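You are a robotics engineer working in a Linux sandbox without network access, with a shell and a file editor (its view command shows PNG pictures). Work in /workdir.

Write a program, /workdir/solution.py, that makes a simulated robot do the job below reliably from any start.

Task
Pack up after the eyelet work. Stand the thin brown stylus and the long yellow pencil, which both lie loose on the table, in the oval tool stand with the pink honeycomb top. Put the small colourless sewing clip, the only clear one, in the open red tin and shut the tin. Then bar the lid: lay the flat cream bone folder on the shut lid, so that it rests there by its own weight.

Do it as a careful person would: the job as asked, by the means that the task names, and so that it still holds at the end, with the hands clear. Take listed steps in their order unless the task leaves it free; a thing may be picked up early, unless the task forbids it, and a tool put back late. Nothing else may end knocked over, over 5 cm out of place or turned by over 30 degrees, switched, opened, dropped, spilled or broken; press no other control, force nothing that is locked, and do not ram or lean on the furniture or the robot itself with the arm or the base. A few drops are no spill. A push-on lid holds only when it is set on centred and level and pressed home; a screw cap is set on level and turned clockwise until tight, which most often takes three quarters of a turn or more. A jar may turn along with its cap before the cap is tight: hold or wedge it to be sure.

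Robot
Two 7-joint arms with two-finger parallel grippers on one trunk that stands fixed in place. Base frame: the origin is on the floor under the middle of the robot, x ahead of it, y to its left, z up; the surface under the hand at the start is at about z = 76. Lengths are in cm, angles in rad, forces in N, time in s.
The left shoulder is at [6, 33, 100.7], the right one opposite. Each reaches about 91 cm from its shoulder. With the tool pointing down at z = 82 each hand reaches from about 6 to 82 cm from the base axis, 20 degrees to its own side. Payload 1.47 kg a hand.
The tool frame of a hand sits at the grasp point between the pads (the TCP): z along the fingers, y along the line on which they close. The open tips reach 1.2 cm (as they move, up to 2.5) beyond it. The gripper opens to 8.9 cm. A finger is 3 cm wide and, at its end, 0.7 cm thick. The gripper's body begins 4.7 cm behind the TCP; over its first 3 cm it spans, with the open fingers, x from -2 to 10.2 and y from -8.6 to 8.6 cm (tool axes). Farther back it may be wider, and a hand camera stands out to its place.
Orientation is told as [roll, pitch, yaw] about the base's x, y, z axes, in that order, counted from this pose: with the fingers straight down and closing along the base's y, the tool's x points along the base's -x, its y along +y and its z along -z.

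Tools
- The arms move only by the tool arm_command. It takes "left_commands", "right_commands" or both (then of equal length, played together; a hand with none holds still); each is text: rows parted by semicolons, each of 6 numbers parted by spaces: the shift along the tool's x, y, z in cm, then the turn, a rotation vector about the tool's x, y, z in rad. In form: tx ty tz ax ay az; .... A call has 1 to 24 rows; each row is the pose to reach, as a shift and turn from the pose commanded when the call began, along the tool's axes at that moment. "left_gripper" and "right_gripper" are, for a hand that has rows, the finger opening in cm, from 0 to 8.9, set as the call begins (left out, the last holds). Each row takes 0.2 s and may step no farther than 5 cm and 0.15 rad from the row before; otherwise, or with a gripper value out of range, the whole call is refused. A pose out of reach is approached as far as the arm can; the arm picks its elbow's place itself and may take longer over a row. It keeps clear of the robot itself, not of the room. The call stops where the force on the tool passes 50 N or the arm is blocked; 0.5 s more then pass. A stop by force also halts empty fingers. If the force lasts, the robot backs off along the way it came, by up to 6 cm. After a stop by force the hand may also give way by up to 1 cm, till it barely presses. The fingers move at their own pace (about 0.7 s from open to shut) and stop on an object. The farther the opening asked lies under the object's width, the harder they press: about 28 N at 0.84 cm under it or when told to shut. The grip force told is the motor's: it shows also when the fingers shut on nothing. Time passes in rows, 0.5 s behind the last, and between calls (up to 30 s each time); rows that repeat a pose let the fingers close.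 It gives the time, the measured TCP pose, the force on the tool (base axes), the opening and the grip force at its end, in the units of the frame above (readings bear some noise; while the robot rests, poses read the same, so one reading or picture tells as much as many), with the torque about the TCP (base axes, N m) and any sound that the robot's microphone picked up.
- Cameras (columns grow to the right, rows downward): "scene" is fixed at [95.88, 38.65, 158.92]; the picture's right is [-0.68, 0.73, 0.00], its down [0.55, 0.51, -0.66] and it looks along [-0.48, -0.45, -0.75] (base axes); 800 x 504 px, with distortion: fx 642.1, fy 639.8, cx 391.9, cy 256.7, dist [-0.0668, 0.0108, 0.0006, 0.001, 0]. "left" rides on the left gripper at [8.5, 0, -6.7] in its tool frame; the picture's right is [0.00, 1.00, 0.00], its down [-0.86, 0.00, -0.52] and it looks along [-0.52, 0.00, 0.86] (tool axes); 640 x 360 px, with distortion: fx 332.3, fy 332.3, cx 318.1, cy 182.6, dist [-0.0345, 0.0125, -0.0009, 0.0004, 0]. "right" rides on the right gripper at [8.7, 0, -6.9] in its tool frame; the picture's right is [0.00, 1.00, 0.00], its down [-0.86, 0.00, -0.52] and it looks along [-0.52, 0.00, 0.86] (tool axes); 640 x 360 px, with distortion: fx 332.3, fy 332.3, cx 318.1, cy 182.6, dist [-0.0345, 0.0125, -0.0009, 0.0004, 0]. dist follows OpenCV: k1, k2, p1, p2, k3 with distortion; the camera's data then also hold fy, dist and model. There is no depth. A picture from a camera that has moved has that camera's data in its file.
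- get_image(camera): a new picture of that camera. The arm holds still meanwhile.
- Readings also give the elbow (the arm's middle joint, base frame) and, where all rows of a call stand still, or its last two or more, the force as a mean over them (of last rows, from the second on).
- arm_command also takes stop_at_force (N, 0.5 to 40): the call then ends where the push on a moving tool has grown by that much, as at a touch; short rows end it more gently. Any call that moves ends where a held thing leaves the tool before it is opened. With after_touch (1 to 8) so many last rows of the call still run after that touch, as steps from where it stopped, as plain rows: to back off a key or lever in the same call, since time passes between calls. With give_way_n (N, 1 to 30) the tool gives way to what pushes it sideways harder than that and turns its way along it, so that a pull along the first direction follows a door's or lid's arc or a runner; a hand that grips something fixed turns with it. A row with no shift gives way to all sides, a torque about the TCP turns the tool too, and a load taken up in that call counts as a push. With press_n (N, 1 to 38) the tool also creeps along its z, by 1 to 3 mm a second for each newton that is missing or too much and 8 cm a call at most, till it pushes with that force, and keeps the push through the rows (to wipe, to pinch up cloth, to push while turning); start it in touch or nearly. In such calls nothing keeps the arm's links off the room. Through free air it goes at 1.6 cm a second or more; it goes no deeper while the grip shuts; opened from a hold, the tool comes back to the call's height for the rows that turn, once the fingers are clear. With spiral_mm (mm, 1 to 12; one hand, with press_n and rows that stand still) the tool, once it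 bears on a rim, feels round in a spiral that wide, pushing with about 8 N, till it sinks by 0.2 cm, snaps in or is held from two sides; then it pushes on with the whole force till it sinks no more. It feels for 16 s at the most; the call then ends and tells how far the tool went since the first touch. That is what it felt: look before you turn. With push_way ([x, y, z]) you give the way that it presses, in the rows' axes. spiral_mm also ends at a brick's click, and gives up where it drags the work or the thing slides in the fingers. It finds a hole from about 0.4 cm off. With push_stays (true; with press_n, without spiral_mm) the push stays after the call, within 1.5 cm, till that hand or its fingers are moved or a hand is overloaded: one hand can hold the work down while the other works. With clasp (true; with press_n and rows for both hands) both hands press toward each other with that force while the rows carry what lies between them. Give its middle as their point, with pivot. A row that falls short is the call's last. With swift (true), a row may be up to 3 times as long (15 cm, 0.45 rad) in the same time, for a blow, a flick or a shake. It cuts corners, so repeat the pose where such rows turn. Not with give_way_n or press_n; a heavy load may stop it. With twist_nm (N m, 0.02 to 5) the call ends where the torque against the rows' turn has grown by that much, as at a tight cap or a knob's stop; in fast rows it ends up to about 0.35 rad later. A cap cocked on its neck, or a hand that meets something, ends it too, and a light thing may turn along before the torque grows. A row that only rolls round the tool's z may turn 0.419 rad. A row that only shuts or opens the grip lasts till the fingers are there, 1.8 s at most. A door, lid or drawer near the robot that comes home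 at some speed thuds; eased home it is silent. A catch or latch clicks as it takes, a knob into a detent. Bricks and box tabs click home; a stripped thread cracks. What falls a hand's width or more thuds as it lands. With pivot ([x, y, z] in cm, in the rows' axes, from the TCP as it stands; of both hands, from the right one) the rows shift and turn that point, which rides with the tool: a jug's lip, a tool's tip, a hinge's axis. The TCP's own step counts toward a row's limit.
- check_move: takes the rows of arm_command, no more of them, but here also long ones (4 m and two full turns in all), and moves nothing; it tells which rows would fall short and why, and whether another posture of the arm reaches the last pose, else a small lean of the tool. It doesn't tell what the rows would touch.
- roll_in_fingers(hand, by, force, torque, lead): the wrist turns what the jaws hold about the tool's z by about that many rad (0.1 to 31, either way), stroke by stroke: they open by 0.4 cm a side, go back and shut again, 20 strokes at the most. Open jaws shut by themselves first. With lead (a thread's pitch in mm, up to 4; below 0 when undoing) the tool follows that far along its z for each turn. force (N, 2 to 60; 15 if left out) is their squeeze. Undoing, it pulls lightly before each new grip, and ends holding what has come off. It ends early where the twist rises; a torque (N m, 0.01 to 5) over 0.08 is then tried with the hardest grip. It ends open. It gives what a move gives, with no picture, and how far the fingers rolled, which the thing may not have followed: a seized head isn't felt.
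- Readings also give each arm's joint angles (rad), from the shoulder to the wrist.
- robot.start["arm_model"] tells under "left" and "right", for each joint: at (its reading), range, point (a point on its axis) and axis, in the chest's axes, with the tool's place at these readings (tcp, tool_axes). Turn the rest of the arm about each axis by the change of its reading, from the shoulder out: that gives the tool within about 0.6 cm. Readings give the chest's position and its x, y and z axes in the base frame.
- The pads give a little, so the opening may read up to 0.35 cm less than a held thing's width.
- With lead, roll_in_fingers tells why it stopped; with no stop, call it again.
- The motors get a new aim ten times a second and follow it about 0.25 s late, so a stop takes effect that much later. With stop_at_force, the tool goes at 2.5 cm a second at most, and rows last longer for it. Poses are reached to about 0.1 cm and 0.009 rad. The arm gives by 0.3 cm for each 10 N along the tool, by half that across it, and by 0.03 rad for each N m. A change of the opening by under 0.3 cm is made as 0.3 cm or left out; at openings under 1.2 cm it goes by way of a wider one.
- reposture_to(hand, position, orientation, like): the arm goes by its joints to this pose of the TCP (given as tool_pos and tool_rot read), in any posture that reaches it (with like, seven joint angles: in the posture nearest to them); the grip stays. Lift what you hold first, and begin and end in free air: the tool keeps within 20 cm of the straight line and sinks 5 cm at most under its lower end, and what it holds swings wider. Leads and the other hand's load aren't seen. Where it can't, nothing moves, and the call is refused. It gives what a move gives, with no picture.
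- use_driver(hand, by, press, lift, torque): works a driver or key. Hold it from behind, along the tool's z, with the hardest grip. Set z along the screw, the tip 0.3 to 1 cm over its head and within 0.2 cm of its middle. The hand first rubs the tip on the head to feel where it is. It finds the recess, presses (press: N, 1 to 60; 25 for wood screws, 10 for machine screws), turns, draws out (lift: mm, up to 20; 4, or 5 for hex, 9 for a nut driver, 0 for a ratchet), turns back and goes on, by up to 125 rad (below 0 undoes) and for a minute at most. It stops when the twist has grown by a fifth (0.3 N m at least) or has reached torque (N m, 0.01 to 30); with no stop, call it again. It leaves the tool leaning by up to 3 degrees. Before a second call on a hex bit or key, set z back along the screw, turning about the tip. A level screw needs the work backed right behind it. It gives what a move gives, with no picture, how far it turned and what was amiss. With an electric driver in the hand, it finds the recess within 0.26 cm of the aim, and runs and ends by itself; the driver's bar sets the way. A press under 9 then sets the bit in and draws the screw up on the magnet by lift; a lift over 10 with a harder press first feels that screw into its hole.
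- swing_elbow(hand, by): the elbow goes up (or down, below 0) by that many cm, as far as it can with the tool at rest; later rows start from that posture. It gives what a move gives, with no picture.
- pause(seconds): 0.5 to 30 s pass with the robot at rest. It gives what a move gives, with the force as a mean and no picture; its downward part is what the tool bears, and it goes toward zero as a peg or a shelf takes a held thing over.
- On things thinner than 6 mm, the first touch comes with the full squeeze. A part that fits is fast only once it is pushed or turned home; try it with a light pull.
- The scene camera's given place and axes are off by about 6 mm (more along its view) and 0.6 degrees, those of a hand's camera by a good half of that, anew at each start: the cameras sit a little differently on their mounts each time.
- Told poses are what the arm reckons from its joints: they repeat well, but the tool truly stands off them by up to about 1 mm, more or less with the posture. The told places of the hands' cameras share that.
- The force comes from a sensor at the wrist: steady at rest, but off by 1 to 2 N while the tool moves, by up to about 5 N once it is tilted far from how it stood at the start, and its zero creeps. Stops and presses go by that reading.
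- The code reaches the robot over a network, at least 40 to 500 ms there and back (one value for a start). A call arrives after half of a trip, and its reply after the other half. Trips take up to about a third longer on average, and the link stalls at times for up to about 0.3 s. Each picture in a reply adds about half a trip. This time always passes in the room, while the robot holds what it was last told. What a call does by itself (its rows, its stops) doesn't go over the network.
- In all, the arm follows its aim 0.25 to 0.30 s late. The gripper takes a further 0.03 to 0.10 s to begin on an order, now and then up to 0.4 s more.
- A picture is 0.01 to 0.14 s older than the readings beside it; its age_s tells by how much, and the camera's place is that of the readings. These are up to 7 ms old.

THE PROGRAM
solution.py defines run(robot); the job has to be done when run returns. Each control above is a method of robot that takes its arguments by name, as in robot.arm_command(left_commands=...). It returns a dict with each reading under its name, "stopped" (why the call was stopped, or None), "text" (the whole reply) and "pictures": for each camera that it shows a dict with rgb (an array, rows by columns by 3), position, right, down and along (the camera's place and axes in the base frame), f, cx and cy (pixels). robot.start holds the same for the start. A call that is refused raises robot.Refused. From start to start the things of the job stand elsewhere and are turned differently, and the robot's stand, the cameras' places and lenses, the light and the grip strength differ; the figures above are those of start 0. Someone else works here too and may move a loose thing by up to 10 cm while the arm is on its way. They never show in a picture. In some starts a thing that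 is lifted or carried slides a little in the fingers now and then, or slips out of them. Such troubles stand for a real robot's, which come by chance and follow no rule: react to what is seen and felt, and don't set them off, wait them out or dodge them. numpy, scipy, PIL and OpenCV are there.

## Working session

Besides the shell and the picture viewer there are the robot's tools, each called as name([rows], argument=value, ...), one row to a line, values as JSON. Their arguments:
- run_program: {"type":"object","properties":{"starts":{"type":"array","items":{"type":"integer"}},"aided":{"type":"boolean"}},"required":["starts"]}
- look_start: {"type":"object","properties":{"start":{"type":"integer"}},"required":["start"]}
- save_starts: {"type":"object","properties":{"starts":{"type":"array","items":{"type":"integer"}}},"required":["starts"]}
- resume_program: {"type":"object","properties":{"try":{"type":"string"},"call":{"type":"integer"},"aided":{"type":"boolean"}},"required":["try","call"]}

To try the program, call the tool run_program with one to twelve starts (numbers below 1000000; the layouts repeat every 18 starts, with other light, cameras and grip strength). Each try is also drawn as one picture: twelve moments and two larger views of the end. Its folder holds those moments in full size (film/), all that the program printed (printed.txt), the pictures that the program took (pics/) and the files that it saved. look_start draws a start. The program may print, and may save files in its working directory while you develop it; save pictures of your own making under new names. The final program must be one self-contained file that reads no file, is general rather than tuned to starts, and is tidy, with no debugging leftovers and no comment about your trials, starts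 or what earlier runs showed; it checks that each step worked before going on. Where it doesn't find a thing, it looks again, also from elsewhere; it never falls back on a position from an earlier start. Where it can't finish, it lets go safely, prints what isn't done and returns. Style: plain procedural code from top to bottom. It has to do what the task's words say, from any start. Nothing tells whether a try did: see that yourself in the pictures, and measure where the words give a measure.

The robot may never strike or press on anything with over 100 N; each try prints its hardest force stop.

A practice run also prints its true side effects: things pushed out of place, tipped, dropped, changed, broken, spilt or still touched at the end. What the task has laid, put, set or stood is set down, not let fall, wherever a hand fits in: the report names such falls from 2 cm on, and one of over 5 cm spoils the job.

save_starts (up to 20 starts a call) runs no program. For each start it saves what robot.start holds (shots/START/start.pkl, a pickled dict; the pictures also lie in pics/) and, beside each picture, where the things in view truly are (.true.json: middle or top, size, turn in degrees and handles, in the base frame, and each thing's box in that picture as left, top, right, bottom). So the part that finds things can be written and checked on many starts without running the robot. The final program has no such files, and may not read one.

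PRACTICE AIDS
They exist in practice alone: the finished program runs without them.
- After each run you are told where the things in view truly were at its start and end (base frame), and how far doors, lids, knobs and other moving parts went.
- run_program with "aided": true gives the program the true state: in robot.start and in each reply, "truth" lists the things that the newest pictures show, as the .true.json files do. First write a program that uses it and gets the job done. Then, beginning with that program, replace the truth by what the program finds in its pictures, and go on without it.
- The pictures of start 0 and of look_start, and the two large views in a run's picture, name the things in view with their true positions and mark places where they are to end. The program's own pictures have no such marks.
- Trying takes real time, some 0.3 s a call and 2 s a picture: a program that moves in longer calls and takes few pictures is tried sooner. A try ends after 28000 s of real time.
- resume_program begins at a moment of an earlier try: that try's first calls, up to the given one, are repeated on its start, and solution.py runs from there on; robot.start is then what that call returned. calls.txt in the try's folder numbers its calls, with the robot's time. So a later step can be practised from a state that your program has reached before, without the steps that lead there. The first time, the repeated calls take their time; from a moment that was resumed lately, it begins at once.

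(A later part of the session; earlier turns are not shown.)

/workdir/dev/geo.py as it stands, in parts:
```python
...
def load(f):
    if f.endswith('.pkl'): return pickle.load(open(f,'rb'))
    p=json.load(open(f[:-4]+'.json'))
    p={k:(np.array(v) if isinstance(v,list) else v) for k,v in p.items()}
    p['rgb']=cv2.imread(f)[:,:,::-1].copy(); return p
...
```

```bash
cd /workdir && ls runs | tail -5 && ls runs/047* && cat dev/hooks.py dev/drops.py dev/summ.sh dev/mkresume.py dev/lib.py
```

```text
047_start30
047_start31
047_start32
047_start33
047_start34
runs/047_start22:
calls.txt
film
film.png
log.txt
p01_survey-look.pkl
p02_survey-look.pkl
p03_survey-look.pkl
p04_stand_rod-find-close_look-look.pkl
p05_stand_rod-find-close_look-look.pkl
p06_stand_rod-find-close_look-look.pkl
p07_stand_rod-raise_rod-gauge_rod.pkl
p08_stand_rod-insert_rod.pkl
p09_rod_stands.pkl
p10_rod_stands.pkl
p11_stand_rod-find-close_look-look.pkl
p12_stand_rod-find-close_look-look.pkl
p13_rod_stands.pkl
p14_rod_stands.pkl
p15_rod_stands.pkl
p16_rod_stands.pkl
p17_stand_rod-find-close_look-look.pkl
p18_stand_rod-find-close_look-look.pkl
p19_stand_rod-raise_rod-gauge_rod.pkl
p20_stand_rod-insert_rod.pkl
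p21_rod_stands.pkl
p22_rod_stands.pkl
p23_put_clip-find-close_look-look.pkl
p24_put_clip-find-close_look-look.pkl
p25_clip_in_tin-find-close_look-look.pkl
p26_put_clip-find-close_look-look.pkl
p27_put_clip-find-close_look-look.pkl
p28_put_clip-find-close_look-look.pkl
p29_put_clip-find-close_look-look.pkl
p30_put_clip-find-close_look-look.pkl
p31_clip_in_tin-find-close_look-look.pkl
p32_put_clip-find-close_look-look.pkl
p33_put_clip-find-close_look-look.pkl
p34_put_clip-find-close_look-look.pkl
p35_put_clip-follow.pkl
p36_clip_in_tin-find-close_look-look.pkl
p37_shut_tin-find-close_look-look.pkl
p38_tin_is_shut-look.pkl
p39_lay_folder-find-close_look-look.pkl
p40_folder_on_lid-look.pkl
p41_lay_folder-find-close_look-look.pkl
p42_lay_folder-find-close_look-look.pkl
p43_lay_folder-follow.pkl
p44_folder_on_lid-look.pkl
pics
printed.txt
solution.py

runs/047_start24:
calls.txt
film
film.png
log.txt
p01_survey-look.pkl
p02_survey-look.pkl
p03_survey-look.pkl
p04_stand_rod-find-close_look-look.pkl
p05_stand_rod-find-close_look-look.pkl
p06_rod_stands.pkl
p07_rod_stands.pkl
p08_rod_stands.pkl
p09_rod_stands.pkl
p10_stand_rod-find-close_look-look.pkl
p11_stand_rod-find-close_look-look.pkl
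p12_stand_rod-raise_rod-gauge_rod.pkl
p13_stand_rod-insert_rod.pkl
p14_rod_stands.pkl
p15_rod_stands.pkl
p16_stand_rod-find-close_look-look.pkl
p17_stand_rod-find-close_look-look.pkl
p18_stand_rod-find-close_look-look.pkl
p19_stand_rod-raise_rod-gauge_rod.pkl
p20_stand_rod-insert_rod.pkl
p21_rod_stands.pkl
p22_rod_stands.pkl
p23_put_clip-find-close_look-look.pkl
p24_put_clip-find-close_look-look.pkl
p25_clip_in_tin-find-close_look-look.pkl
p26_put_clip-find-close_look-look.pkl
p27_put_clip-find-close_look.pkl
p28_put_clip-find-close_look.pkl
p29_put_clip-find-close_look-look.pkl
p30_put_clip-find-close_look.pkl
p31_put_clip-find-close_look-look.pkl
p32_put_clip-find-guesses-look.pkl
p33_put_clip-find-close_look-look.pkl
p34_put_clip-find-guesses-look.pkl
p35_put_clip-find-close_look-look.pkl
p36_put_clip-find-guesses-look.pkl
p37_put_clip-find-guesses-look.pkl
p38_put_clip-find-guesses-look.pkl
p39_put_clip-find-close_look-look.pkl
p40_put_clip-find-guesses-look.pkl
p41_put_clip-find-close_look.pkl
p42_clip_in_tin-find-close_look-look.pkl
p43_put_clip-find-close_look-look.pkl
p44_put_clip-find-close_look.pkl
p45_clip_in_tin-find-close_look-look.pkl
p46_put_clip-find-close_look-look.pkl
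p47_put_clip-find-close_look.pkl
p48_clip_in_tin-find-close_look-look.pkl
p49_put_clip-find-close_look-look.pkl
p50_put_clip-find-close_look.pkl
p51_clip_in_tin-find-close_look-look.pkl
p52_put_clip-find-close_look-look.pkl
p53_put_clip-find-close_look.pkl
p54_clip_in_tin-find-close_look-look.pkl
p55_put_clip-find-close_look-look.pkl
p56_put_clip-find-close_look.pkl
p57_clip_in_tin-find-close_look-look.pkl
p58_put_clip-find-close_look-look.pkl
p59_put_clip-find-close_look.pkl
p60_clip_in_tin-find-close_look-look.pkl
p61_put_clip-find-close_look-look.pkl
p62_put_clip-find-close_look.pkl
p63_clip_in_tin-find-close_look-look.pkl
p64_put_clip-find-close_look-look.pkl
p65_put_clip-find-close_look.pkl
p66_clip_in_tin-find-close_look-look.pkl
pics
printed.txt
solution.py

runs/047_start25:
calls.txt
film
film.png
log.txt
p01_survey-look.pkl
p02_survey-look.pkl
p03_survey-look.pkl
p04_stand_rod-find-close_look-look.pkl
p05_stand_rod-find-close_look-look.pkl
p06_stand_rod-find-close_look-look.pkl
p07_stand_rod-raise_rod-gauge_rod.pkl
p08_stand_rod-insert_rod.pkl
p09_rod_stands.pkl
p100_put_clip-find-guesses-look.pkl
p101_put_clip-find-close_look.pkl
p102_put_clip-find-guesses-look.pkl
p103_put_clip-find-close_look-look.pkl
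p104_put_clip-find-guesses-look.pkl
p105_clip_in_tin-find-close_look-look.pkl
p106_put_clip-find-close_look-look.pkl
p107_put_clip-find-close_look.pkl
p108_put_clip-find-guesses-look.pkl
p109_put_clip-find-close_look.pkl
p10_rod_stands.pkl
p110_put_clip-find-guesses-look.pkl
p111_put_clip-find-close_look.pkl
p112_put_clip-find-guesses-look.pkl
p113_put_clip-find-close_look.pkl
p114_put_clip-find-guesses-look.pkl
p115_put_clip-find-close_look-look.pkl
p116_put_clip-find-guesses-look.pkl
p117_put_clip-find-close_look-look.pkl
p118_put_clip-find-guesses-look.pkl
p119_put_clip-find-close_look.pkl
p11_stand_rod-find-close_look-look.pkl
p120_put_clip-find-guesses-look.pkl
p121_put_clip-find-close_look.pkl
p122_put_clip-find-guesses-look.pkl
p123_put_clip-find-close_look.pkl
p124_put_clip-find-guesses-look.pkl
p125_put_clip-find-close_look-look.pkl
p126_put_clip-find-guesses-look.pkl
p127_clip_in_tin-find-close_look-look.pkl
p128_put_clip-find-close_look-look.pkl
p129_put_clip-find-close_look.pkl
p12_stand_rod-find-close_look-look.pkl
p130_put_clip-find-guesses-look.pkl
p131_put_clip-find-close_look.pkl
p132_put_clip-find-guesses-look.pkl
p133_put_clip-find-close_look.pkl
p134_put_clip-find-guesses-look.pkl
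p135_put_clip-find-close_look.pkl
p136_put_clip-find-guesses-look.pkl
p137_put_clip-find-close_look-look.pkl
p138_put_clip-find-guesses-look.pkl
p139_put_clip-find-close_look-look.pkl
p13_stand_rod-find-close_look-look.pkl
p140_put_clip-find-guesses-look.pkl
p141_put_clip-find-close_look.pkl
p142_put_clip-find-guesses-look.pkl
p143_put_clip-find-close_look.pkl
p144_put_clip-find-guesses-look.pkl
p145_put_clip-find-close_look.pkl
p146_put_clip-find-guesses-look.pkl
p147_put_clip-find-close_look-look.pkl
p148_put_clip-find-guesses-look.pkl
p149_clip_in_tin-find-close_look-look.pkl
p14_stand_rod-raise_rod-gauge_rod.pkl
p150_put_clip-find-close_look-look.pkl
p151_put_clip-find-close_look.pkl
p152_put_clip-find-guesses-look.pkl
p153_put_clip-find-close_look.pkl
p154_put_clip-find-guesses-look.pkl
p155_put_clip-find-close_look.pkl
p156_put_clip-find-guesses-look.pkl
p157_put_clip-find-close_look.pkl
p158_put_clip-find-guesses-look.pkl
p159_put_clip-find-close_look-look.pkl
p15_rod_stands.pkl
p160_put_clip-find-guesses-look.pkl
p161_put_clip-find-close_look-look.pkl
p162_put_clip-find-guesses-look.pkl
p163_put_clip-find-close_look.pkl
p164_put_clip-find-guesses-look.pkl
p165_put_clip-find-close_look.pkl
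p166_put_clip-find-guesses-look.pkl
p167_put_clip-find-close_look.pkl
p168_put_clip-find-guesses-look.pkl
p169_put_clip-find-close_look-look.pkl
p16_rod_stands.pkl
p170_put_clip-find-guesses-look.pkl
p171_clip_in_tin-find-close_look-look.pkl
p172_put_clip-find-close_look-look.pkl
p173_put_clip-find-close_look.pkl
p174_put_clip-find-guesses-look.pkl
p175_put_clip-find-close_look.pkl
p176_put_clip-find-guesses-look.pkl
p177_put_clip-find-close_look.pkl
p178_put_clip-find-guesses-look.pkl
p179_put_clip-find-close_look.pkl
p17_rod_stands.pkl
p180_put_clip-find-guesses-look.pkl
p181_put_clip-find-close_look-look.pkl
p182_put_clip-find-guesses-look.pkl
p183_put_clip-find-guesses-look.pkl
p184_put_clip-find-close_look.pkl
p185_put_clip-find-guesses-look.pkl
p186_put_clip-find-close_look.pkl
p187_put_clip-find-guesses-look.pkl
p188_put_clip-find-close_look.pkl
p189_put_clip-find-guesses-look.pkl
p18_rod_stands.pkl
p190_put_clip-find-close_look-look.pkl
p191_put_clip-find-close_look.pkl
p192_put_clip-find-guesses-look.pkl
p193_clip_in_tin-find-close_look-look.pkl
p194_put_clip-find-close_look-look.pkl
p195_put_clip-find-close_look.pkl
p196_put_clip-find-guesses-look.pkl
p197_put_clip-find-close_look.pkl
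p198_put_clip-find-guesses-look.pkl
p199_put_clip-find-close_look.pkl
p19_stand_rod-find-close_look-look.pkl
p200_put_clip-find-guesses-look.pkl
p201_put_clip-find-close_look.pkl
p202_put_clip-find-guesses-look.pkl
p203_put_clip-find-close_look-look.pkl
p204_put_clip-find-guesses-look.pkl
p205_put_clip-find-close_look-look.pkl
p206_put_clip-find-guesses-look.pkl
p207_put_clip-find-close_look.pkl
p208_put_clip-find-guesses-look.pkl
p209_put_clip-find-close_look.pkl
p20_stand_rod-find-close_look-look.pkl
p210_put_clip-find-guesses-look.pkl
p211_put_clip-find-close_look.pkl
p212_put_clip-find-guesses-look.pkl
p213_put_clip-find-close_look-look.pkl
p214_put_clip-find-guesses-look.pkl
p215_clip_in_tin-find-close_look-look.pkl
p216_put_clip-find-close_look-look.pkl
p217_put_clip-find-close_look.pkl
p218_put_clip-find-guesses-look.pkl
p219_put_clip-find-close_look.pkl
p21_stand_rod-find-close_look-look.pkl
p220_put_clip-find-guesses-look.pkl
p221_put_clip-find-close_look.pkl
p222_put_clip-find-guesses-look.pkl
p223_put_clip-find-close_look.pkl
p224_put_clip-find-guesses-look.pkl
p225_put_clip-find-close_look-look.pkl
p226_put_clip-find-guesses-look.pkl
p227_put_clip-find-close_look-look.pkl
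p228_put_clip-find-guesses-look.pkl
p229_put_clip-find-close_look.pkl
p22_stand_rod-find-close_look-look.pkl
p230_put_clip-find-guesses-look.pkl
p231_put_clip-find-close_look.pkl
p232_put_clip-find-guesses-look.pkl
p233_put_clip-find-close_look.pkl
p234_put_clip-find-guesses-look.pkl
p235_put_clip-find-close_look-look.pkl
p236_put_clip-find-guesses-look.pkl
p237_clip_in_tin-find-close_look-look.pkl
p23_stand_rod-raise_rod-gauge_rod.pkl
p24_rod_stands.pkl
p25_rod_stands.pkl
p26_rod_stands.pkl
p27_rod_stands.pkl
p28_stand_rod-find-close_look-look.pkl
p29_stand_rod-find-close_look-look.pkl
p30_stand_rod-find-guesses-look.pkl
p31_stand_rod-find-close_look-look.pkl
p32_stand_rod-find-close_look-look.pkl
p33_stand_rod-raise_rod-gauge_rod.pkl
p34_stand_rod-insert_rod.pkl
p35_rod_stands.pkl
p36_rod_stands.pkl
p37_put_clip-find-close_look-look.pkl
p38_put_clip-find-close_look-look.pkl
p39_clip_in_tin-find-close_look-look.pkl
p40_put_clip-find-close_look-look.pkl
p41_put_clip-find-close_look.pkl
p42_put_clip-find-guesses-look.pkl
p43_put_clip-find-close_look.pkl
p44_put_clip-find-guesses-look.pkl
p45_put_clip-find-close_look.pkl
p46_put_clip-find-guesses-look.pkl
p47_put_clip-find-close_look.pkl
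p48_put_clip-find-guesses-look.pkl
p49_put_clip-find-close_look-look.pkl
p50_put_clip-find-guesses-look.pkl
p51_put_clip-find-guesses-look.pkl
p52_put_clip-find-close_look.pkl
p53_put_clip-find-guesses-look.pkl
p54_put_clip-find-close_look.pkl
p55_put_clip-find-guesses-look.pkl
p56_put_clip-find-close_look.pkl
p57_put_clip-find-guesses-look.pkl
p58_put_clip-find-close_look-look.pkl
p59_put_clip-find-close_look.pkl
p60_put_clip-find-guesses-look.pkl
p61_clip_in_tin-find-close_look-look.pkl
p62_put_clip-find-close_look-look.pkl
p63_put_clip-find-close_look.pkl
p64_put_clip-find-guesses-look.pkl
p65_put_clip-find-close_look.pkl
p66_put_clip-find-guesses-look.pkl
p67_put_clip-find-close_look.pkl
p68_put_clip-find-guesses-look.pkl
p69_put_clip-find-close_look.pkl
p70_put_clip-find-guesses-look.pkl
p71_put_clip-find-close_look-look.pkl
p72_put_clip-find-guesses-look.pkl
p73_put_clip-find-guesses-look.pkl
p74_put_clip-find-close_look.pkl
p75_put_clip-find-guesses-look.pkl
p76_put_clip-find-close_look.pkl
p77_put_clip-find-guesses-look.pkl
p78_put_clip-find-close_look.pkl
p79_put_clip-find-guesses-look.pkl
p80_put_clip-find-close_look-look.pkl
p81_put_clip-find-close_look.pkl
p82_put_clip-find-guesses-look.pkl
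p83_clip_in_tin-find-close_look-look.pkl
p84_put_clip-find-close_look-look.pkl
p85_put_clip-find-close_look.pkl
p86_put_clip-find-guesses-look.pkl
p87_put_clip-find-close_look.pkl
p88_put_clip-find-guesses-look.pkl
p89_put_clip-find-close_look.pkl
p90_put_clip-find-guesses-look.pkl
p91_put_clip-find-close_look.pkl
p92_put_clip-find-guesses-look.pkl
p93_put_clip-find-close_look-look.pkl
p94_put_clip-find-guesses-look.pkl
p95_put_clip-find-close_look-look.pkl
p96_put_clip-find-guesses-look.pkl
p97_put_clip-find-close_look.pkl
p98_put_clip-find-guesses-look.pkl
p99_put_clip-find-close_look.pkl
pics
printed.txt
solution.py

runs/047_start26:
calls.txt
film
film.png
log.txt
p01_survey-look.pkl
p02_survey-look.pkl
p03_survey-look.pkl
p04_stand_rod-find-close_look-look.pkl
p05_stand_rod-find-close_look-look.pkl
p06_stand_rod-find-close_look-look.pkl
p07_stand_rod-raise_rod-gauge_rod.pkl
p08_stand_rod-insert_rod.pkl
p09_rod_stands.pkl
p10_rod_stands.pkl
p11_stand_rod-find-close_look-look.pkl
p12_stand_rod-find-close_look-look.pkl
p13_stand_rod-find-close_look-look.pkl
p14_stand_rod-raise_rod-gauge_rod.pkl
p15_stand_rod-insert_rod.pkl
p16_rod_stands.pkl
p17_rod_stands.pkl
p18_put_clip-find-close_look-look.pkl
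p19_put_clip-find-close_look-look.pkl
p20_clip_in_tin-find-close_look-look.pkl
p21_put_clip-find-close_look-look.pkl
p22_put_clip-find-close_look.pkl
p23_put_clip-find-close_look-look.pkl
p24_clip_in_tin-find-close_look-look.pkl
p25_shut_tin-find-close_look-look.pkl
p26_tin_is_shut-look.pkl
p27_lay_folder-find-close_look-look.pkl
p28_folder_on_lid-look.pkl
p29_lay_folder-find-close_look-look.pkl
p30_lay_folder-find-close_look-look.pkl
p31_folder_on_lid-look.pkl
p32_lay_folder-find-close_look-look.pkl
p33_lay_folder-find-close_look-look.pkl
p34_lay_folder-follow.pkl
p35_folder_on_lid-look.pkl
pics
printed.txt
solution.py

runs/047_start27:
calls.txt
film
film.png
log.txt
p01_survey-look.pkl
p02_survey-look.pkl
p03_survey-look.pkl
p04_stand_rod-find-close_look-look.pkl
p05_stand_rod-find-close_look-look.pkl
p06_stand_rod-find-close_look-look.pkl
p07_stand_rod-raise_rod-gauge_rod.pkl
p08_stand_rod-insert_rod.pkl
p09_rod_stands.pkl
p10_rod_stands.pkl
p11_stand_rod-find-close_look-look.pkl
p12_stand_rod-find-close_look-look.pkl
p13_stand_rod-find-close_look-look.pkl
p14_stand_rod-raise_rod-gauge_rod.pkl
p15_stand_rod-insert_rod.pkl
p16_rod_stands.pkl
p17_rod_stands.pkl
p18_put_clip-find-close_look-look.pkl
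p19_put_clip-find-close_look-look.pkl
p20_clip_in_tin-find-close_look-look.pkl
p21_put_clip-find-close_look-look.pkl
p22_put_clip-find-close_look-look.pkl
p23_put_clip-find-close_look-look.pkl
p24_clip_in_tin-find-close_look-look.pkl
p25_put_clip-find-close_look-look.pkl
p26_put_clip-find-close_look-look.pkl
p27_put_clip-follow.pkl
p28_clip_in_tin-find-close_look-look.pkl
p29_shut_tin-find-close_look-look.pkl
p30_tin_is_shut-look.pkl
p31_lay_folder-find-close_look-look.pkl
p32_folder_on_lid-look.pkl
p33_lay_folder-find-close_look-look.pkl
p34_lay_folder-find-close_look-look.pkl
p35_lay_folder-follow.pkl
p36_folder_on_lid-look.pkl
pics
printed.txt
solution.py

runs/047_start28:
calls.txt
film
film.png
log.txt
p01_survey-look.pkl
p02_survey-look.pkl
p03_survey-look.pkl
p04_stand_rod-find-close_look-look.pkl
p05_stand_rod-find-close_look-look.pkl
p06_stand_rod-find-close_look-look.pkl
p07_stand_rod-raise_rod-gauge_rod.pkl
p08_stand_rod-insert_rod.pkl
< truncated lines 482-612 >
p33_clip_in_tin-find-close_look-look.pkl
p34_put_clip-find-close_look-look.pkl
p35_clip_in_tin-find-close_look-look.pkl
p36_put_clip-find-close_look-look.pkl
p37_clip_in_tin-find-close_look-look.pkl
p38_put_clip-find-close_look-look.pkl
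p39_clip_in_tin-find-close_look-look.pkl
p40_put_clip-find-close_look-look.pkl
p41_clip_in_tin-find-close_look-look.pkl
p42_put_clip-find-close_look-look.pkl
p43_put_clip-find-close_look.pkl
p44_clip_in_tin-find-close_look-look.pkl
p45_put_clip-find-close_look-look.pkl
p46_clip_in_tin-find-close_look-look.pkl
pics
printed.txt
solution.py

runs/047_start31:
calls.txt
film
film.png
log.txt
p01_survey-look.pkl
p02_survey-look.pkl
p03_survey-look.pkl
p04_stand_rod-find-close_look-look.pkl
p05_stand_rod-find-close_look-look.pkl
p06_stand_rod-find-close_look-look.pkl
p07_stand_rod-raise_rod-gauge_rod.pkl
p08_rod_stands.pkl
p09_rod_stands.pkl
p10_rod_stands.pkl
p11_rod_stands.pkl
p12_stand_rod-find-close_look-look.pkl
p13_stand_rod-find-close_look-look.pkl
p14_stand_rod-find-close_look-look.pkl
p15_stand_rod-find-close_look-look.pkl
p16_stand_rod-raise_rod-gauge_rod.pkl
p17_stand_rod-insert_rod.pkl
p18_rod_stands.pkl
p19_rod_stands.pkl
p20_stand_rod-find-close_look-look.pkl
p21_stand_rod-find-close_look-look.pkl
p22_stand_rod-find-close_look-look.pkl
p23_stand_rod-raise_rod-gauge_rod.pkl
p24_stand_rod-insert_rod.pkl
p25_stand_rod-raise_rod-gauge_rod.pkl
p26_stand_rod-insert_rod.pkl
p27_rod_stands.pkl
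p28_rod_stands.pkl
p29_put_clip-find-close_look-look.pkl
p30_put_clip-find-close_look-look.pkl
p31_clip_in_tin-find-close_look-look.pkl
p32_put_clip-find-close_look-look.pkl
p33_put_clip-find-close_look-look.pkl
p34_put_clip-find-close_look-look.pkl
p35_clip_in_tin-find-close_look-look.pkl
p36_put_clip-find-close_look-look.pkl
p37_put_clip-find-close_look-look.pkl
p38_put_clip-find-close_look-look.pkl
p39_clip_in_tin-find-close_look-look.pkl
p40_shut_tin-find-close_look-look.pkl
p41_tin_is_shut-look.pkl
p42_lay_folder-find-close_look-look.pkl
p43_folder_on_lid-look.pkl
p44_lay_folder-find-close_look-look.pkl
p45_lay_folder-find-close_look-look.pkl
p46_lay_folder-follow.pkl
p47_folder_on_lid-look.pkl
pics
printed.txt
solution.py

runs/047_start32:
calls.txt
film
film.png
log.txt
p01_survey-look.pkl
p02_survey-look.pkl
p03_survey-look.pkl
p04_stand_rod-find-close_look-look.pkl
p05_stand_rod-find-close_look-look.pkl
p06_stand_rod-find-close_look-look.pkl
p07_stand_rod-raise_rod-gauge_rod.pkl
p08_stand_rod-insert_rod.pkl
p09_rod_stands.pkl
p10_rod_stands.pkl
p11_stand_rod-find-close_look-look.pkl
p12_stand_rod-find-close_look-look.pkl
p13_stand_rod-find-close_look-look.pkl
p14_stand_rod-raise_rod-gauge_rod.pkl
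p15_stand_rod-insert_rod.pkl
p16_rod_stands.pkl
p17_rod_stands.pkl
p18_put_clip-find-close_look-look.pkl
p19_put_clip-find-close_look-look.pkl
p20_clip_in_tin-find-close_look-look.pkl
p21_put_clip-find-close_look-look.pkl
p22_put_clip-find-close_look-look.pkl
p23_clip_in_tin-find-close_look-look.pkl
p24_put_clip-find-close_look-look.pkl
p25_put_clip-find-close_look-look.pkl
p26_put_clip-find-close_look-look.pkl
p27_put_clip-follow.pkl
p28_clip_in_tin-find-close_look-look.pkl
p29_shut_tin-find-close_look-look.pkl
p30_tin_is_shut-look.pkl
p31_lay_folder-find-close_look-look.pkl
p32_lay_folder-find-close_look-look.pkl
p33_lay_folder-follow.pkl
p34_folder_on_lid-look.pkl
pics
printed.txt
solution.py

runs/047_start33:
calls.txt
film
film.png
log.txt
p01_survey-look.pkl
p02_survey-look.pkl
p03_survey-look.pkl
p04_stand_rod-find-close_look-look.pkl
p05_stand_rod-find-close_look-look.pkl
p06_stand_rod-find-close_look-look.pkl
p07_stand_rod-raise_rod-gauge_rod.pkl
p08_rod_stands.pkl
p09_rod_stands.pkl
p10_rod_stands.pkl
p11_rod_stands.pkl
p12_stand_rod-find-close_look-look.pkl
p13_stand_rod-find-close_look-look.pkl
p14_stand_rod-find-close_look-look.pkl
p15_rod_stands.pkl
p16_rod_stands.pkl
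p17_rod_stands.pkl
p18_rod_stands.pkl
p19_stand_rod-find-close_look-look.pkl
p20_stand_rod-find-close_look-look.pkl
p21_stand_rod-find-close_look-look.pkl
p22_stand_rod-raise_rod-gauge_rod.pkl
p23_stand_rod-insert_rod.pkl
p24_rod_stands.pkl
p25_rod_stands.pkl
p26_stand_rod-find-close_look-look.pkl
p27_stand_rod-find-close_look-look.pkl
p28_stand_rod-find-close_look-look.pkl
p29_stand_rod-raise_rod-gauge_rod.pkl
p30_stand_rod-insert_rod.pkl
p31_rod_stands.pkl
p32_rod_stands.pkl
p33_put_clip-find-close_look-look.pkl
p34_put_clip-find-close_look-look.pkl
p35_clip_in_tin-find-close_look-look.pkl
p36_put_clip-find-close_look-look.pkl
p37_put_clip-find-close_look-look.pkl
p38_clip_in_tin-find-close_look-look.pkl
p39_put_clip-find-close_look-look.pkl
p40_put_clip-find-close_look-look.pkl
p41_put_clip-find-close_look-look.pkl
p42_put_clip-find-guesses-look.pkl
p43_put_clip-find-close_look-look.pkl
p44_put_clip-find-close_look-look.pkl
p45_clip_in_tin-find-close_look-look.pkl
p46_put_clip-find-close_look-look.pkl
p47_put_clip-find-close_look-look.pkl
p48_clip_in_tin-find-close_look-look.pkl
p49_put_clip-find-close_look-look.pkl
p50_clip_in_tin-find-close_look-look.pkl
p51_shut_tin-find-close_look-look.pkl
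p52_tin_is_shut-look.pkl
p53_shut_tin-find-close_look-look.pkl
p54_tin_is_shut-look.pkl
p55_lay_folder-find-close_look-look.pkl
p56_folder_on_lid-look.pkl
p57_lay_folder-find-close_look-look.pkl
p58_lay_folder-follow.pkl
p59_folder_on_lid-look.pkl
pics
printed.txt
solution.py

runs/047_start34:
calls.txt
film
film.png
log.txt
p01_survey-look.pkl
p02_survey-look.pkl
p03_survey-look.pkl
p04_stand_rod-find-close_look-look.pkl
p05_stand_rod-find-close_look-look.pkl
p06_stand_rod-find-close_look-look.pkl
p07_stand_rod-raise_rod-gauge_rod.pkl
p08_stand_rod-insert_rod.pkl
p09_stand_rod-raise_rod-gauge_rod.pkl
p10_stand_rod-insert_rod.pkl
p11_rod_stands.pkl
p12_rod_stands.pkl
p13_stand_rod-find-close_look-look.pkl
p14_stand_rod-find-close_look-look.pkl
p15_stand_rod-find-close_look-look.pkl
p16_stand_rod-raise_rod-gauge_rod.pkl
p17_stand_rod-insert_rod.pkl
p18_rod_stands.pkl
p19_rod_stands.pkl
p20_put_clip-find-close_look-look.pkl
p21_put_clip-find-close_look-look.pkl
p22_clip_in_tin-find-close_look-look.pkl
p23_put_clip-find-close_look-look.pkl
p24_put_clip-find-close_look-look.pkl
p25_put_clip-find-close_look-look.pkl
p26_clip_in_tin-find-close_look-look.pkl
p27_put_clip-find-close_look-look.pkl
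p28_put_clip-find-close_look.pkl
p29_put_clip-find-close_look-look.pkl
p30_clip_in_tin-find-close_look-look.pkl
p31_put_clip-find-close_look-look.pkl
p32_put_clip-find-close_look-look.pkl
p33_put_clip-follow.pkl
p34_clip_in_tin-find-close_look-look.pkl
p35_put_clip-find-close_look-look.pkl
p36_clip_in_tin-find-close_look-look.pkl
p37_shut_tin-find-close_look-look.pkl
p38_tin_is_shut-look.pkl
p39_lay_folder-find-close_look-look.pkl
p40_folder_on_lid-look.pkl
p41_lay_folder-find-close_look-look.pkl
p42_lay_folder-find-close_look-look.pkl
p43_folder_on_lid-look.pkl
p44_lay_folder-find-close_look-look.pkl
p45_lay_folder-find-close_look-look.pkl
p46_lay_folder-follow.pkl
p47_folder_on_lid-look.pkl
pics
printed.txt
solution.py


# ======== development hooks
import pickle as _pk, time as _tm, sys as _sys
_out = open('log.txt', 'w', buffering=1)
_print = print
def print(*a):
    _print(*a, file=_out)
    if str(a[0]).startswith(('Trouble', 'Not done', 'While')): _print(str(a[0])[:70])
np.set_printoptions(precision=2, suppress=True, linewidth=200)
_N = {'pic': 0, 't0': _tm.time()}
_TN = {'stylus': 'embossing stylus', 'pencil': 'pencil', 'clip': 'sewing clip', 'folder': 'bone folder', 'stand': 'tool stand', 'open tin': 'eyelet tin', 'shut tin': 'eyelet tin'}
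_T = {}
def _truth(r):
    ts = [t for t in (r.get('truth') or [])]
    for t in ts:
        if t['name'] == 'sewing clip':
            old = _T.get('sewing clip')
            same = [u for u in ts if u['name'] == 'sewing clip']
            if old is None:
                if t['centre'][0] > 63.5: continue
            elif t is not min(same, key=lambda u: np.linalg.norm(np.subtract(u['centre'], old['centre']))) or (t['centre'][0] > 63.5 and np.linalg.norm(np.subtract(t['centre'], old['centre'])) > 14): continue
        old = _T.get(t['name'])
        if old and t['name'] in _TN.values() and np.linalg.norm(np.subtract(t['centre'], old['centre'])) > 0.6 and not (job.load and _TN[job.load.name] == t['name']):
            print('  MOVED', t['name'], old['centre'], old.get('yaw'), '->', t['centre'], t.get('yaw'), t.get('tilt'))
        _T[t['name']] = t
def _tt(name):
    t = _T.get(_TN.get(name, name))
    return t and (t['centre'], t.get('yaw'), t.get('tilt'))
def _who():
    f = _sys._getframe(2); o = []
    while f and f.f_code.co_name not in ('run', 'tried'):
        if not f.f_code.co_name.startswith(('<', '_', 'w')): o.append(f.f_code.co_name)
        f = f.f_back
    return '/'.join(o[::-1])
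_command = command
def command(hand, rows, opening=None, guard=None):
    try:
        return _command(hand, rows, opening, guard)
    finally:
        r = job.now; _truth(r)
        extra = [l for l in r.get('text', '').split('\n') if l.startswith('heard') or 'out of reach' in l or 'short' in l]
        print('  %6.1f' % r['t'], _who(), hand[0], len(rows), pose_of(hand), 'w', r[hand + '_width'], 'F', r[hand + '_wrist_force'], (r.get('stopped') or '')[:14], extra or '', _tt(job.load.name) if job.load and _T else '')
def picture(hand):
    r = job.robot.get_image(camera=hand); _truth(r)
    raw = r['pictures'][hand]; pic = take_in(hand, raw)
    _N['pic'] += 1; pose = pose_of(hand); name = 'p%02d_%s' % (_N['pic'], _who().replace('/', '-'))
    _pk.dump(dict(raw=dict(raw, rgb=cv2.imencode('.png', raw['rgb'])[1]), hand=hand, pose=pose, opening=job.now[hand + '_width'], offset=job.offset[hand], colour=job.table_colour[hand], truth=r.get('truth'), places=dict(job.places), standing=dict(job.standing), bare=job.bare.copy(), load=job.load and dict(vars(job.load))), open(name + '.pkl', 'wb'))
    print('  PIC', name, 'offset', job.offset[hand], 'real %.0f' % (_tm.time() - _N['t0']))
    return pic
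def _log(fn, show):
    def w(*a, **k):
        r = fn(*a, **k); print('    ', fn.__name__, show(a, r)); return r
    return w
match = _log(match, lambda a, r: (a[1], r[0], round(float(r[1]), 2)))
recognise = _log(recognise, lambda a, r: (a[1], r, _tt(a[1])))
fit_lattice = _log(fit_lattice, lambda a, r: (r[0], round(float(r[1]), 2), round(float(r[2]), 2)))
fit_rim = _log(fit_rim, lambda a, r: (r[0], round(float(r[1]), 2)))
held_rod_end = _log(held_rod_end, lambda a, r: (r, _tt(a[1])))
rod_tip = _log(rod_tip, lambda a, r: (r, in_base(a[2], r)))
standing_rod = _log(standing_rod, lambda a, r: (a[1], r, _tt(a[1])))
plan = _log(plan, lambda a, r: r)
laying_place = _log(laying_place, lambda a, r: r)
free_spot = _log(free_spot, lambda a, r: r)
clip_at_tin = _log(clip_at_tin, lambda a, r: (r, _tt('clip')))
lower = _log(lower, lambda a, r: round(float(r), 2))

# ======== practice only: let things go at a random moment of their carry
_rng = None; _DROPS = {}
_command2 = command
def command(hand, rows, opening=None, guard=None):
    global _rng
    if _rng is None:
        _rng = np.random.default_rng(int(abs(np.asarray(job.robot.start['pictures']['left']['rgb'], float).sum())) % 100000 + SEED)
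        _DROPS.update(COUNTS)
        _DROPS[str(_rng.choice(['stylus', 'pencil']))] = RODDROPS
    rows = np.array(rows)
    if job.load and _DROPS.get(job.load.name) and guard is None and np.hypot(*in_base(np.r_[0, 0, 0, pose_of(hand)[3:]], rows[-1, :3])[:2]) > 3 and len(rows) > 1 and opening is None:
        if _rng.uniform() < (0.35 if job.load.name in RODS else 0.75):
            _DROPS[job.load.name] -= 1
            k = max(1, round(len(rows) * _rng.uniform(0.1, 1.0)))
            _command2(hand, rows[:k])
            print('INJECTED DROP', job.load.name, pose_of(hand))
            load, job.load = job.load, None
            _command2(hand, [np.zeros(6)], job.now[hand + '_width'] + 1.0)
            job.load = load
            return _command2(hand, [np.zeros(6)], 0)
    return _command2(hand, rows, opening, guard)
_print0 = print
def print(*a):
    if 'have lost' in str(a[0]): _print(*a, file=_out)
    else: _print0(*a)
for f in runs/$1_*/log.txt; do echo "${f:5:12} $(grep 'standing_rod' -A1 $f | grep -o '\], -\?[0-9.]*, [0-9]*))$' | awk '{print $3}' | tr -d ')' | tr '\n' ' ') | $(grep -E '^Trouble|^While|^Not' $f | cut -c1-70 | tr '\n' ';') | $(grep clip_at_tin $f | tail -1 | cut -c17-120) $(grep -E 'MOVED (eyelet tin|tool stand)' $f | cut -c1-110)"; done
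# usage: mkresume.py PKLGLOB FIRST_STEP  -> appends a run() that restores the job's state from a logged picture
import sys,glob,pickle,base64,zlib,numpy as np
f=glob.glob(sys.argv[1])[0]; d=pickle.load(open(f,'rb')); run=f.rsplit('/',1)[0]
col,off={}, {}
for g in sorted(glob.glob(run+'/p*.pkl')):
    e=pickle.load(open(g,'rb')); col[e['hand']]=e['colour']; off[e['hand']]=e['offset']
blob=base64.b64encode(zlib.compress(pickle.dumps(dict(places=d['places'],standing=d['standing'],bare=d['bare'],col=col,off=off,hand=d['hand'])))).decode()
print(f'''

def run(robot):
    import base64, zlib
    S = _pk.loads(zlib.decompress(base64.b64decode("{blob}")))
    job.robot, job.now = robot, dict(robot.start)
    job.now.update(robot.pause(seconds=0.5))
    job.places, job.standing, job.set_down, job.missed = S['places'], S['standing'], {{'clip': False}}, []
    job.load, job.busy, job.lid_home = None, S['hand'], False
    job.shots, job.failed = {{hand: [0] * 9 for hand in SIDE}}, {{hand: [] for hand in SIDE}}
    job.offset, job.table_colour, job.bare = S['off'], S['col'], S['bare']
    note_bare(job.bare)
    steps = [("put the clip in the tin", put_clip, clip_in_tin), ("shut the tin", shut_tin, tin_is_shut), ("lay the folder on the lid", lay_folder, folder_on_lid)][{sys.argv[2]}:]
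    while steps and carry_out(*steps[0][1:]):
        print(f"Done: {{steps.pop(0)[0]}}")
    tried(park, job.busy)
    for step in steps: print(f"Not done: {{step[0]}}")
''')
import sys; sys.path.insert(0,'dev')
from geo import load, rect
import json,pickle,time,glob
exec(''.join(open('src/'+f).read() for f in('a_head.py','b_vision.py','c_motion.py','d_steps.py')))
np.set_printoptions(precision=2,suppress=True,linewidth=170)
R0=np.diag([-1.,1,-1])
def shot(p,h,last=None):
    l=last or p['last']; return p,np.array(l[h+'_tool_pos']),Rotation.from_euler('xyz',l[h+'_tool_rot']).as_matrix()@R0,l[h+'_width']
def old(n,h,run='005_start0'):
    st=pickle.load(open('shots/0/start.pkl','rb'))
    p,tcp,ax,w=shot(load(f'runs/{run}/{n}.pkl'),h); job.now=p['last']
    return prepare(p,np.median(log_colours(st['pictures'][h]['rgb']).reshape(-1,3),0),{'right':np.array([0.5,-0.118,-0.59]),'left':np.array([0.716,-0.088,-0.92])}[h],tcp,ax,w)
def new(f):
    d=pickle.load(open(f,'rb')); raw=dict(d['raw'],rgb=cv2.imdecode(d['raw']['rgb'],1))
    pic=prepare(raw,d['colour'],d['offset'],d['pose'][:3],hand_axes(d['pose']),d['opening']); pic['d']=d
    pic['T']={t['name']:t for t in d['truth'] or []}
    return pic
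```

```bash
cd /workdir && grep -n -B4 "fell short" runs/047_start30/log.txt | cut -c1-210 | head -60; echo ------; grep -n -B4 "fell short" runs/047_start33/log.txt | cut -c1-210 | head -12; echo -----; grep -n -B6 "fell short" runs/047_start25/log.txt | cut -c1-210 | head -30
```

```text
252-     recognise ('clip', array([60.58, 10.53,  1.42]), ([60.6, 10.4, 76.5], 83.0, 167))
253-     plan ('left', (0, 0, 0), array([62.01, -1.63,  4.71]))
254-   329.5 put_clip/pinch/travel/move/command l 1 [57.73 12.18 90.01 -0.37  0.47 -0.18] w 8.88 F [-0.2, -0.7, -0.4]   
255-   332.9 put_clip/pinch/travel/move/command l 20 [58.82 11.62 90.13  0.31  0.29 -0.11] w 2.24 F [-0.3, -0.7, -0.3]  ['left hand out of reach, approached as far as the arm can: row 9 (row 9: joint 7 at its e
256:Trouble: the left arm fell short
--
310-     clip_at_tin (None, ([64.6, 4.6, 76.3], 29.0, 0))
311-   383.0 put_clip/find/close_look/travel/park/travel/move/command r 1 [56.4  -2.27 90.15  0.56  0.48  0.29] w 8.88 F [-0.4, 0.6, -0.4]   
312-   386.3 put_clip/find/close_look/travel/park/travel/move/command r 13 [ 34.83 -37.92  99.85  -0.     0.01   0.01] w 8.88 F [-0.2, 0.6, 0.1]   
313-   388.7 put_clip/find/close_look/travel/move/command l 15 [46.87 26.26 94.85  0.73  0.   -0.07] w 8.88 F [0.1, -0.2, 0.5]  ['left hand out of reach, approached as far as the arm can: row 8 (row 8: joint 6,
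314:Trouble: the left arm fell short
--
327-     free_spot [-1.52 -2.08  0.  ]
328-     clip_at_tin (None, ([64.6, 4.6, 76.3], 29.0, 0))
329-   398.6 put_clip/find/close_look/travel/move/command l 1 [56.63  2.09 90.58 -0.55  0.49 -0.29] w 8.88 F [-0.1, -0.5, -0.5]   
330-   401.2 put_clip/find/close_look/travel/move/command l 22 [58.01  6.2  90.59  0.26  0.3  -0.24] w 8.88 F [0.1, -0.6, -0.1]  ['left hand out of reach, approached as far as the arm can: row 9 (row 9: joint 7
331:Trouble: the left arm fell short
--
348-     clip_at_tin (None, ([64.6, 4.6, 76.3], 29.0, 0))
349-   417.4 put_clip/find/close_look/travel/park/travel/move/command r 1 [56.52 -2.15 90.17  0.55  0.48  0.3 ] w 8.88 F [-0.3, 0.7, -0.1]   
350-   420.8 put_clip/find/close_look/travel/park/travel/move/command r 13 [ 34.92 -37.9  100.22  -0.01   0.    -0.  ] w 8.88 F [-0.1, 0.6, 0.4]   
351-   423.1 put_clip/find/close_look/travel/move/command l 15 [46.85 26.28 94.73  0.74  0.   -0.07] w 8.88 F [-0.4, -0.1, 0.6]  ['left hand out of reach, approached as far as the arm can: row 8 (row 8: joint 6
352:Trouble: the left arm fell short
--
365-     free_spot [-1.52 -2.08  0.  ]
366-     clip_at_tin (None, ([64.6, 4.6, 76.3], 29.0, 0))
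367-   433.1 put_clip/find/close_look/travel/move/command l 1 [56.47  2.13 90.65 -0.55  0.48 -0.3 ] w 8.88 F [0.0, -0.7, -0.8]   
368-   435.6 put_clip/find/close_look/travel/move/command l 22 [57.96  6.21 90.66  0.26  0.3  -0.24] w 8.88 F [0.2, -0.7, -0.2]  ['left hand out of reach, approached as far as the arm can: row 9 (row 9: joint 7
369:Trouble: the left arm fell short
--
382-     free_spot [-1.52 -2.08  0.  ]
383-     clip_at_tin (None, ([64.6, 4.6, 76.3], 29.0, 0))
384-   444.0 put_clip/find/close_look/travel/move/command l 1 [56.61  2.12 90.61 -0.55  0.48 -0.29] w 8.88 F [0.1, -0.7, -0.4]   
385-   446.5 put_clip/find/close_look/travel/move/command l 22 [58.09  6.26 90.54  0.27  0.3  -0.24] w 8.88 F [0.3, -0.4, -0.3]  ['left hand out of reach, approached as far as the arm can: row 9 (row 9: joint 7
386:Trouble: the left arm fell short
--
406-     match ('clip', array([64.79,  4.83,  0.96]), 0.76)
407-     recognise ('clip', array([64.79,  4.83,  0.96]), ([64.6, 4.6, 76.3], 29.0, 0))
408-   464.4 put_clip/find/close_look/travel/move/command l 3 [56.62 16.4  91.47 -0.03  0.6  -0.75] w 8.88 F [0.9, -1.2, -0.8]   
409-   467.2 put_clip/find/close_look/travel/move/command l 21 [60.18 13.42 91.37  0.64  0.34 -0.49] w 8.88 F [0.8, -0.7, -0.3]  ['left hand out of reach, approached as far as the arm can: row 10 (row 10: joint
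410:Trouble: the left arm fell short
--
424-     free_spot [-1.52 -2.08  0.  ]
425-     clip_at_tin (None, ([64.6, 4.6, 76.3], 29.0, 0))
426-   477.6 put_clip/find/close_look/travel/move/command l 1 [56.55  2.2  90.64 -0.55  0.48 -0.3 ] w 8.88 F [0.3, -0.5, -0.4]   
427-   480.1 put_clip/find/close_look/travel/move/command l 22 [59.52  4.63 90.57  0.18  0.31 -0.24] w 8.88 F [0.3, -0.5, -0.1]  ['left hand out of reach, approached as far as the arm can: row 9 (row 9: joint 7
428:Trouble: the left arm fell short
------
347-   411.0 put_clip/draw_out_clip/travel/park/travel/move/command r 4 [52.24 -5.37 96.32  0.54  0.41  0.24] w 8.88 F [0.4, 0.4, -0.5]   
348-   413.8 put_clip/draw_out_clip/travel/park/travel/move/command r 11 [ 35.05 -38.08  99.85  -0.     0.     0.01] w 8.88 F [0.0, 0.3, 0.2]   
349-   418.5 put_clip/draw_out_clip/travel/move/command l 16 [ 50.84 -10.68  96.2    0.87   0.64   0.76] w 1.96 F [0.1, -0.4, -0.1]   
350-   420.1 put_clip/draw_out_clip/travel/move/command l 6 [ 50.85 -10.69  96.32   0.87   0.64   0.76] w 1.96 F [0.0, -0.5, -0.1]  ['left hand out of reach, approached as far as the arm can: row 1 (row 1: the 
351:Trouble: the left arm fell short
-----
146-   212.8 stand_rod/insert_rod/travel/move/command r 4 [ 42.02 -25.38  90.31  -1.94   0.29   0.74] w 0.71 F [-0.7, 0.3, -0.1]   ([43.0, -23.1, 88.4], 158.0, 1)
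147-   214.3 stand_rod/insert_rod/travel/move/command r 3 [ 47.94 -21.97  90.31  -1.95   0.29   0.73] w 0.71 F [-0.6, -0.2, 0.0]   ([48.9, -19.7, 88.4], 158.0, 1)
148-INJECTED DROP pencil [ 47.94 -21.97  90.31  -1.95   0.29   0.73]
149-  MOVED pencil [48.9, -19.7, 88.4] 158.0 -> [48.6, -19.7, 83.5] 158.0 3
150-   215.7 stand_rod/insert_rod/travel/move/command r 1 [ 47.9  -21.9   90.3   -1.95   0.29   0.73] w 1.72 F [-0.7, 0.1, 0.1]   
151-   217.1 stand_rod/insert_rod/travel/move/command r 1 [ 47.9  -21.9   90.3   -1.95   0.29   0.73] w 0.71 F [-0.7, 0.2, 0.1]   ([48.7, -20.2, 83.5], 158.0, 5)
152:Trouble: the right arm fell short
```

```bash
cd /workdir && python - <<'E'
import glob,pickle,cv2,numpy as np
fs=[glob.glob(f'runs/047_start25/p{n}_*')[0] for n in (38,39,41,43,45,47)]
ims=[]
for f in fs:
    d=pickle.load(open(f,'rb')); im=cv2.imdecode(d['raw']['rgb'],1)[...,::-1].copy()
    cv2.putText(im,f.split('/')[-1][:30],(5,15),0,0.5,(0,255,255),1); ims.append(im)
cv2.imwrite('/tmp/v.png',np.vstack([np.hstack(ims[i:i+2]) for i in (0,2,4)]))
E
```

```text
(no output)
```

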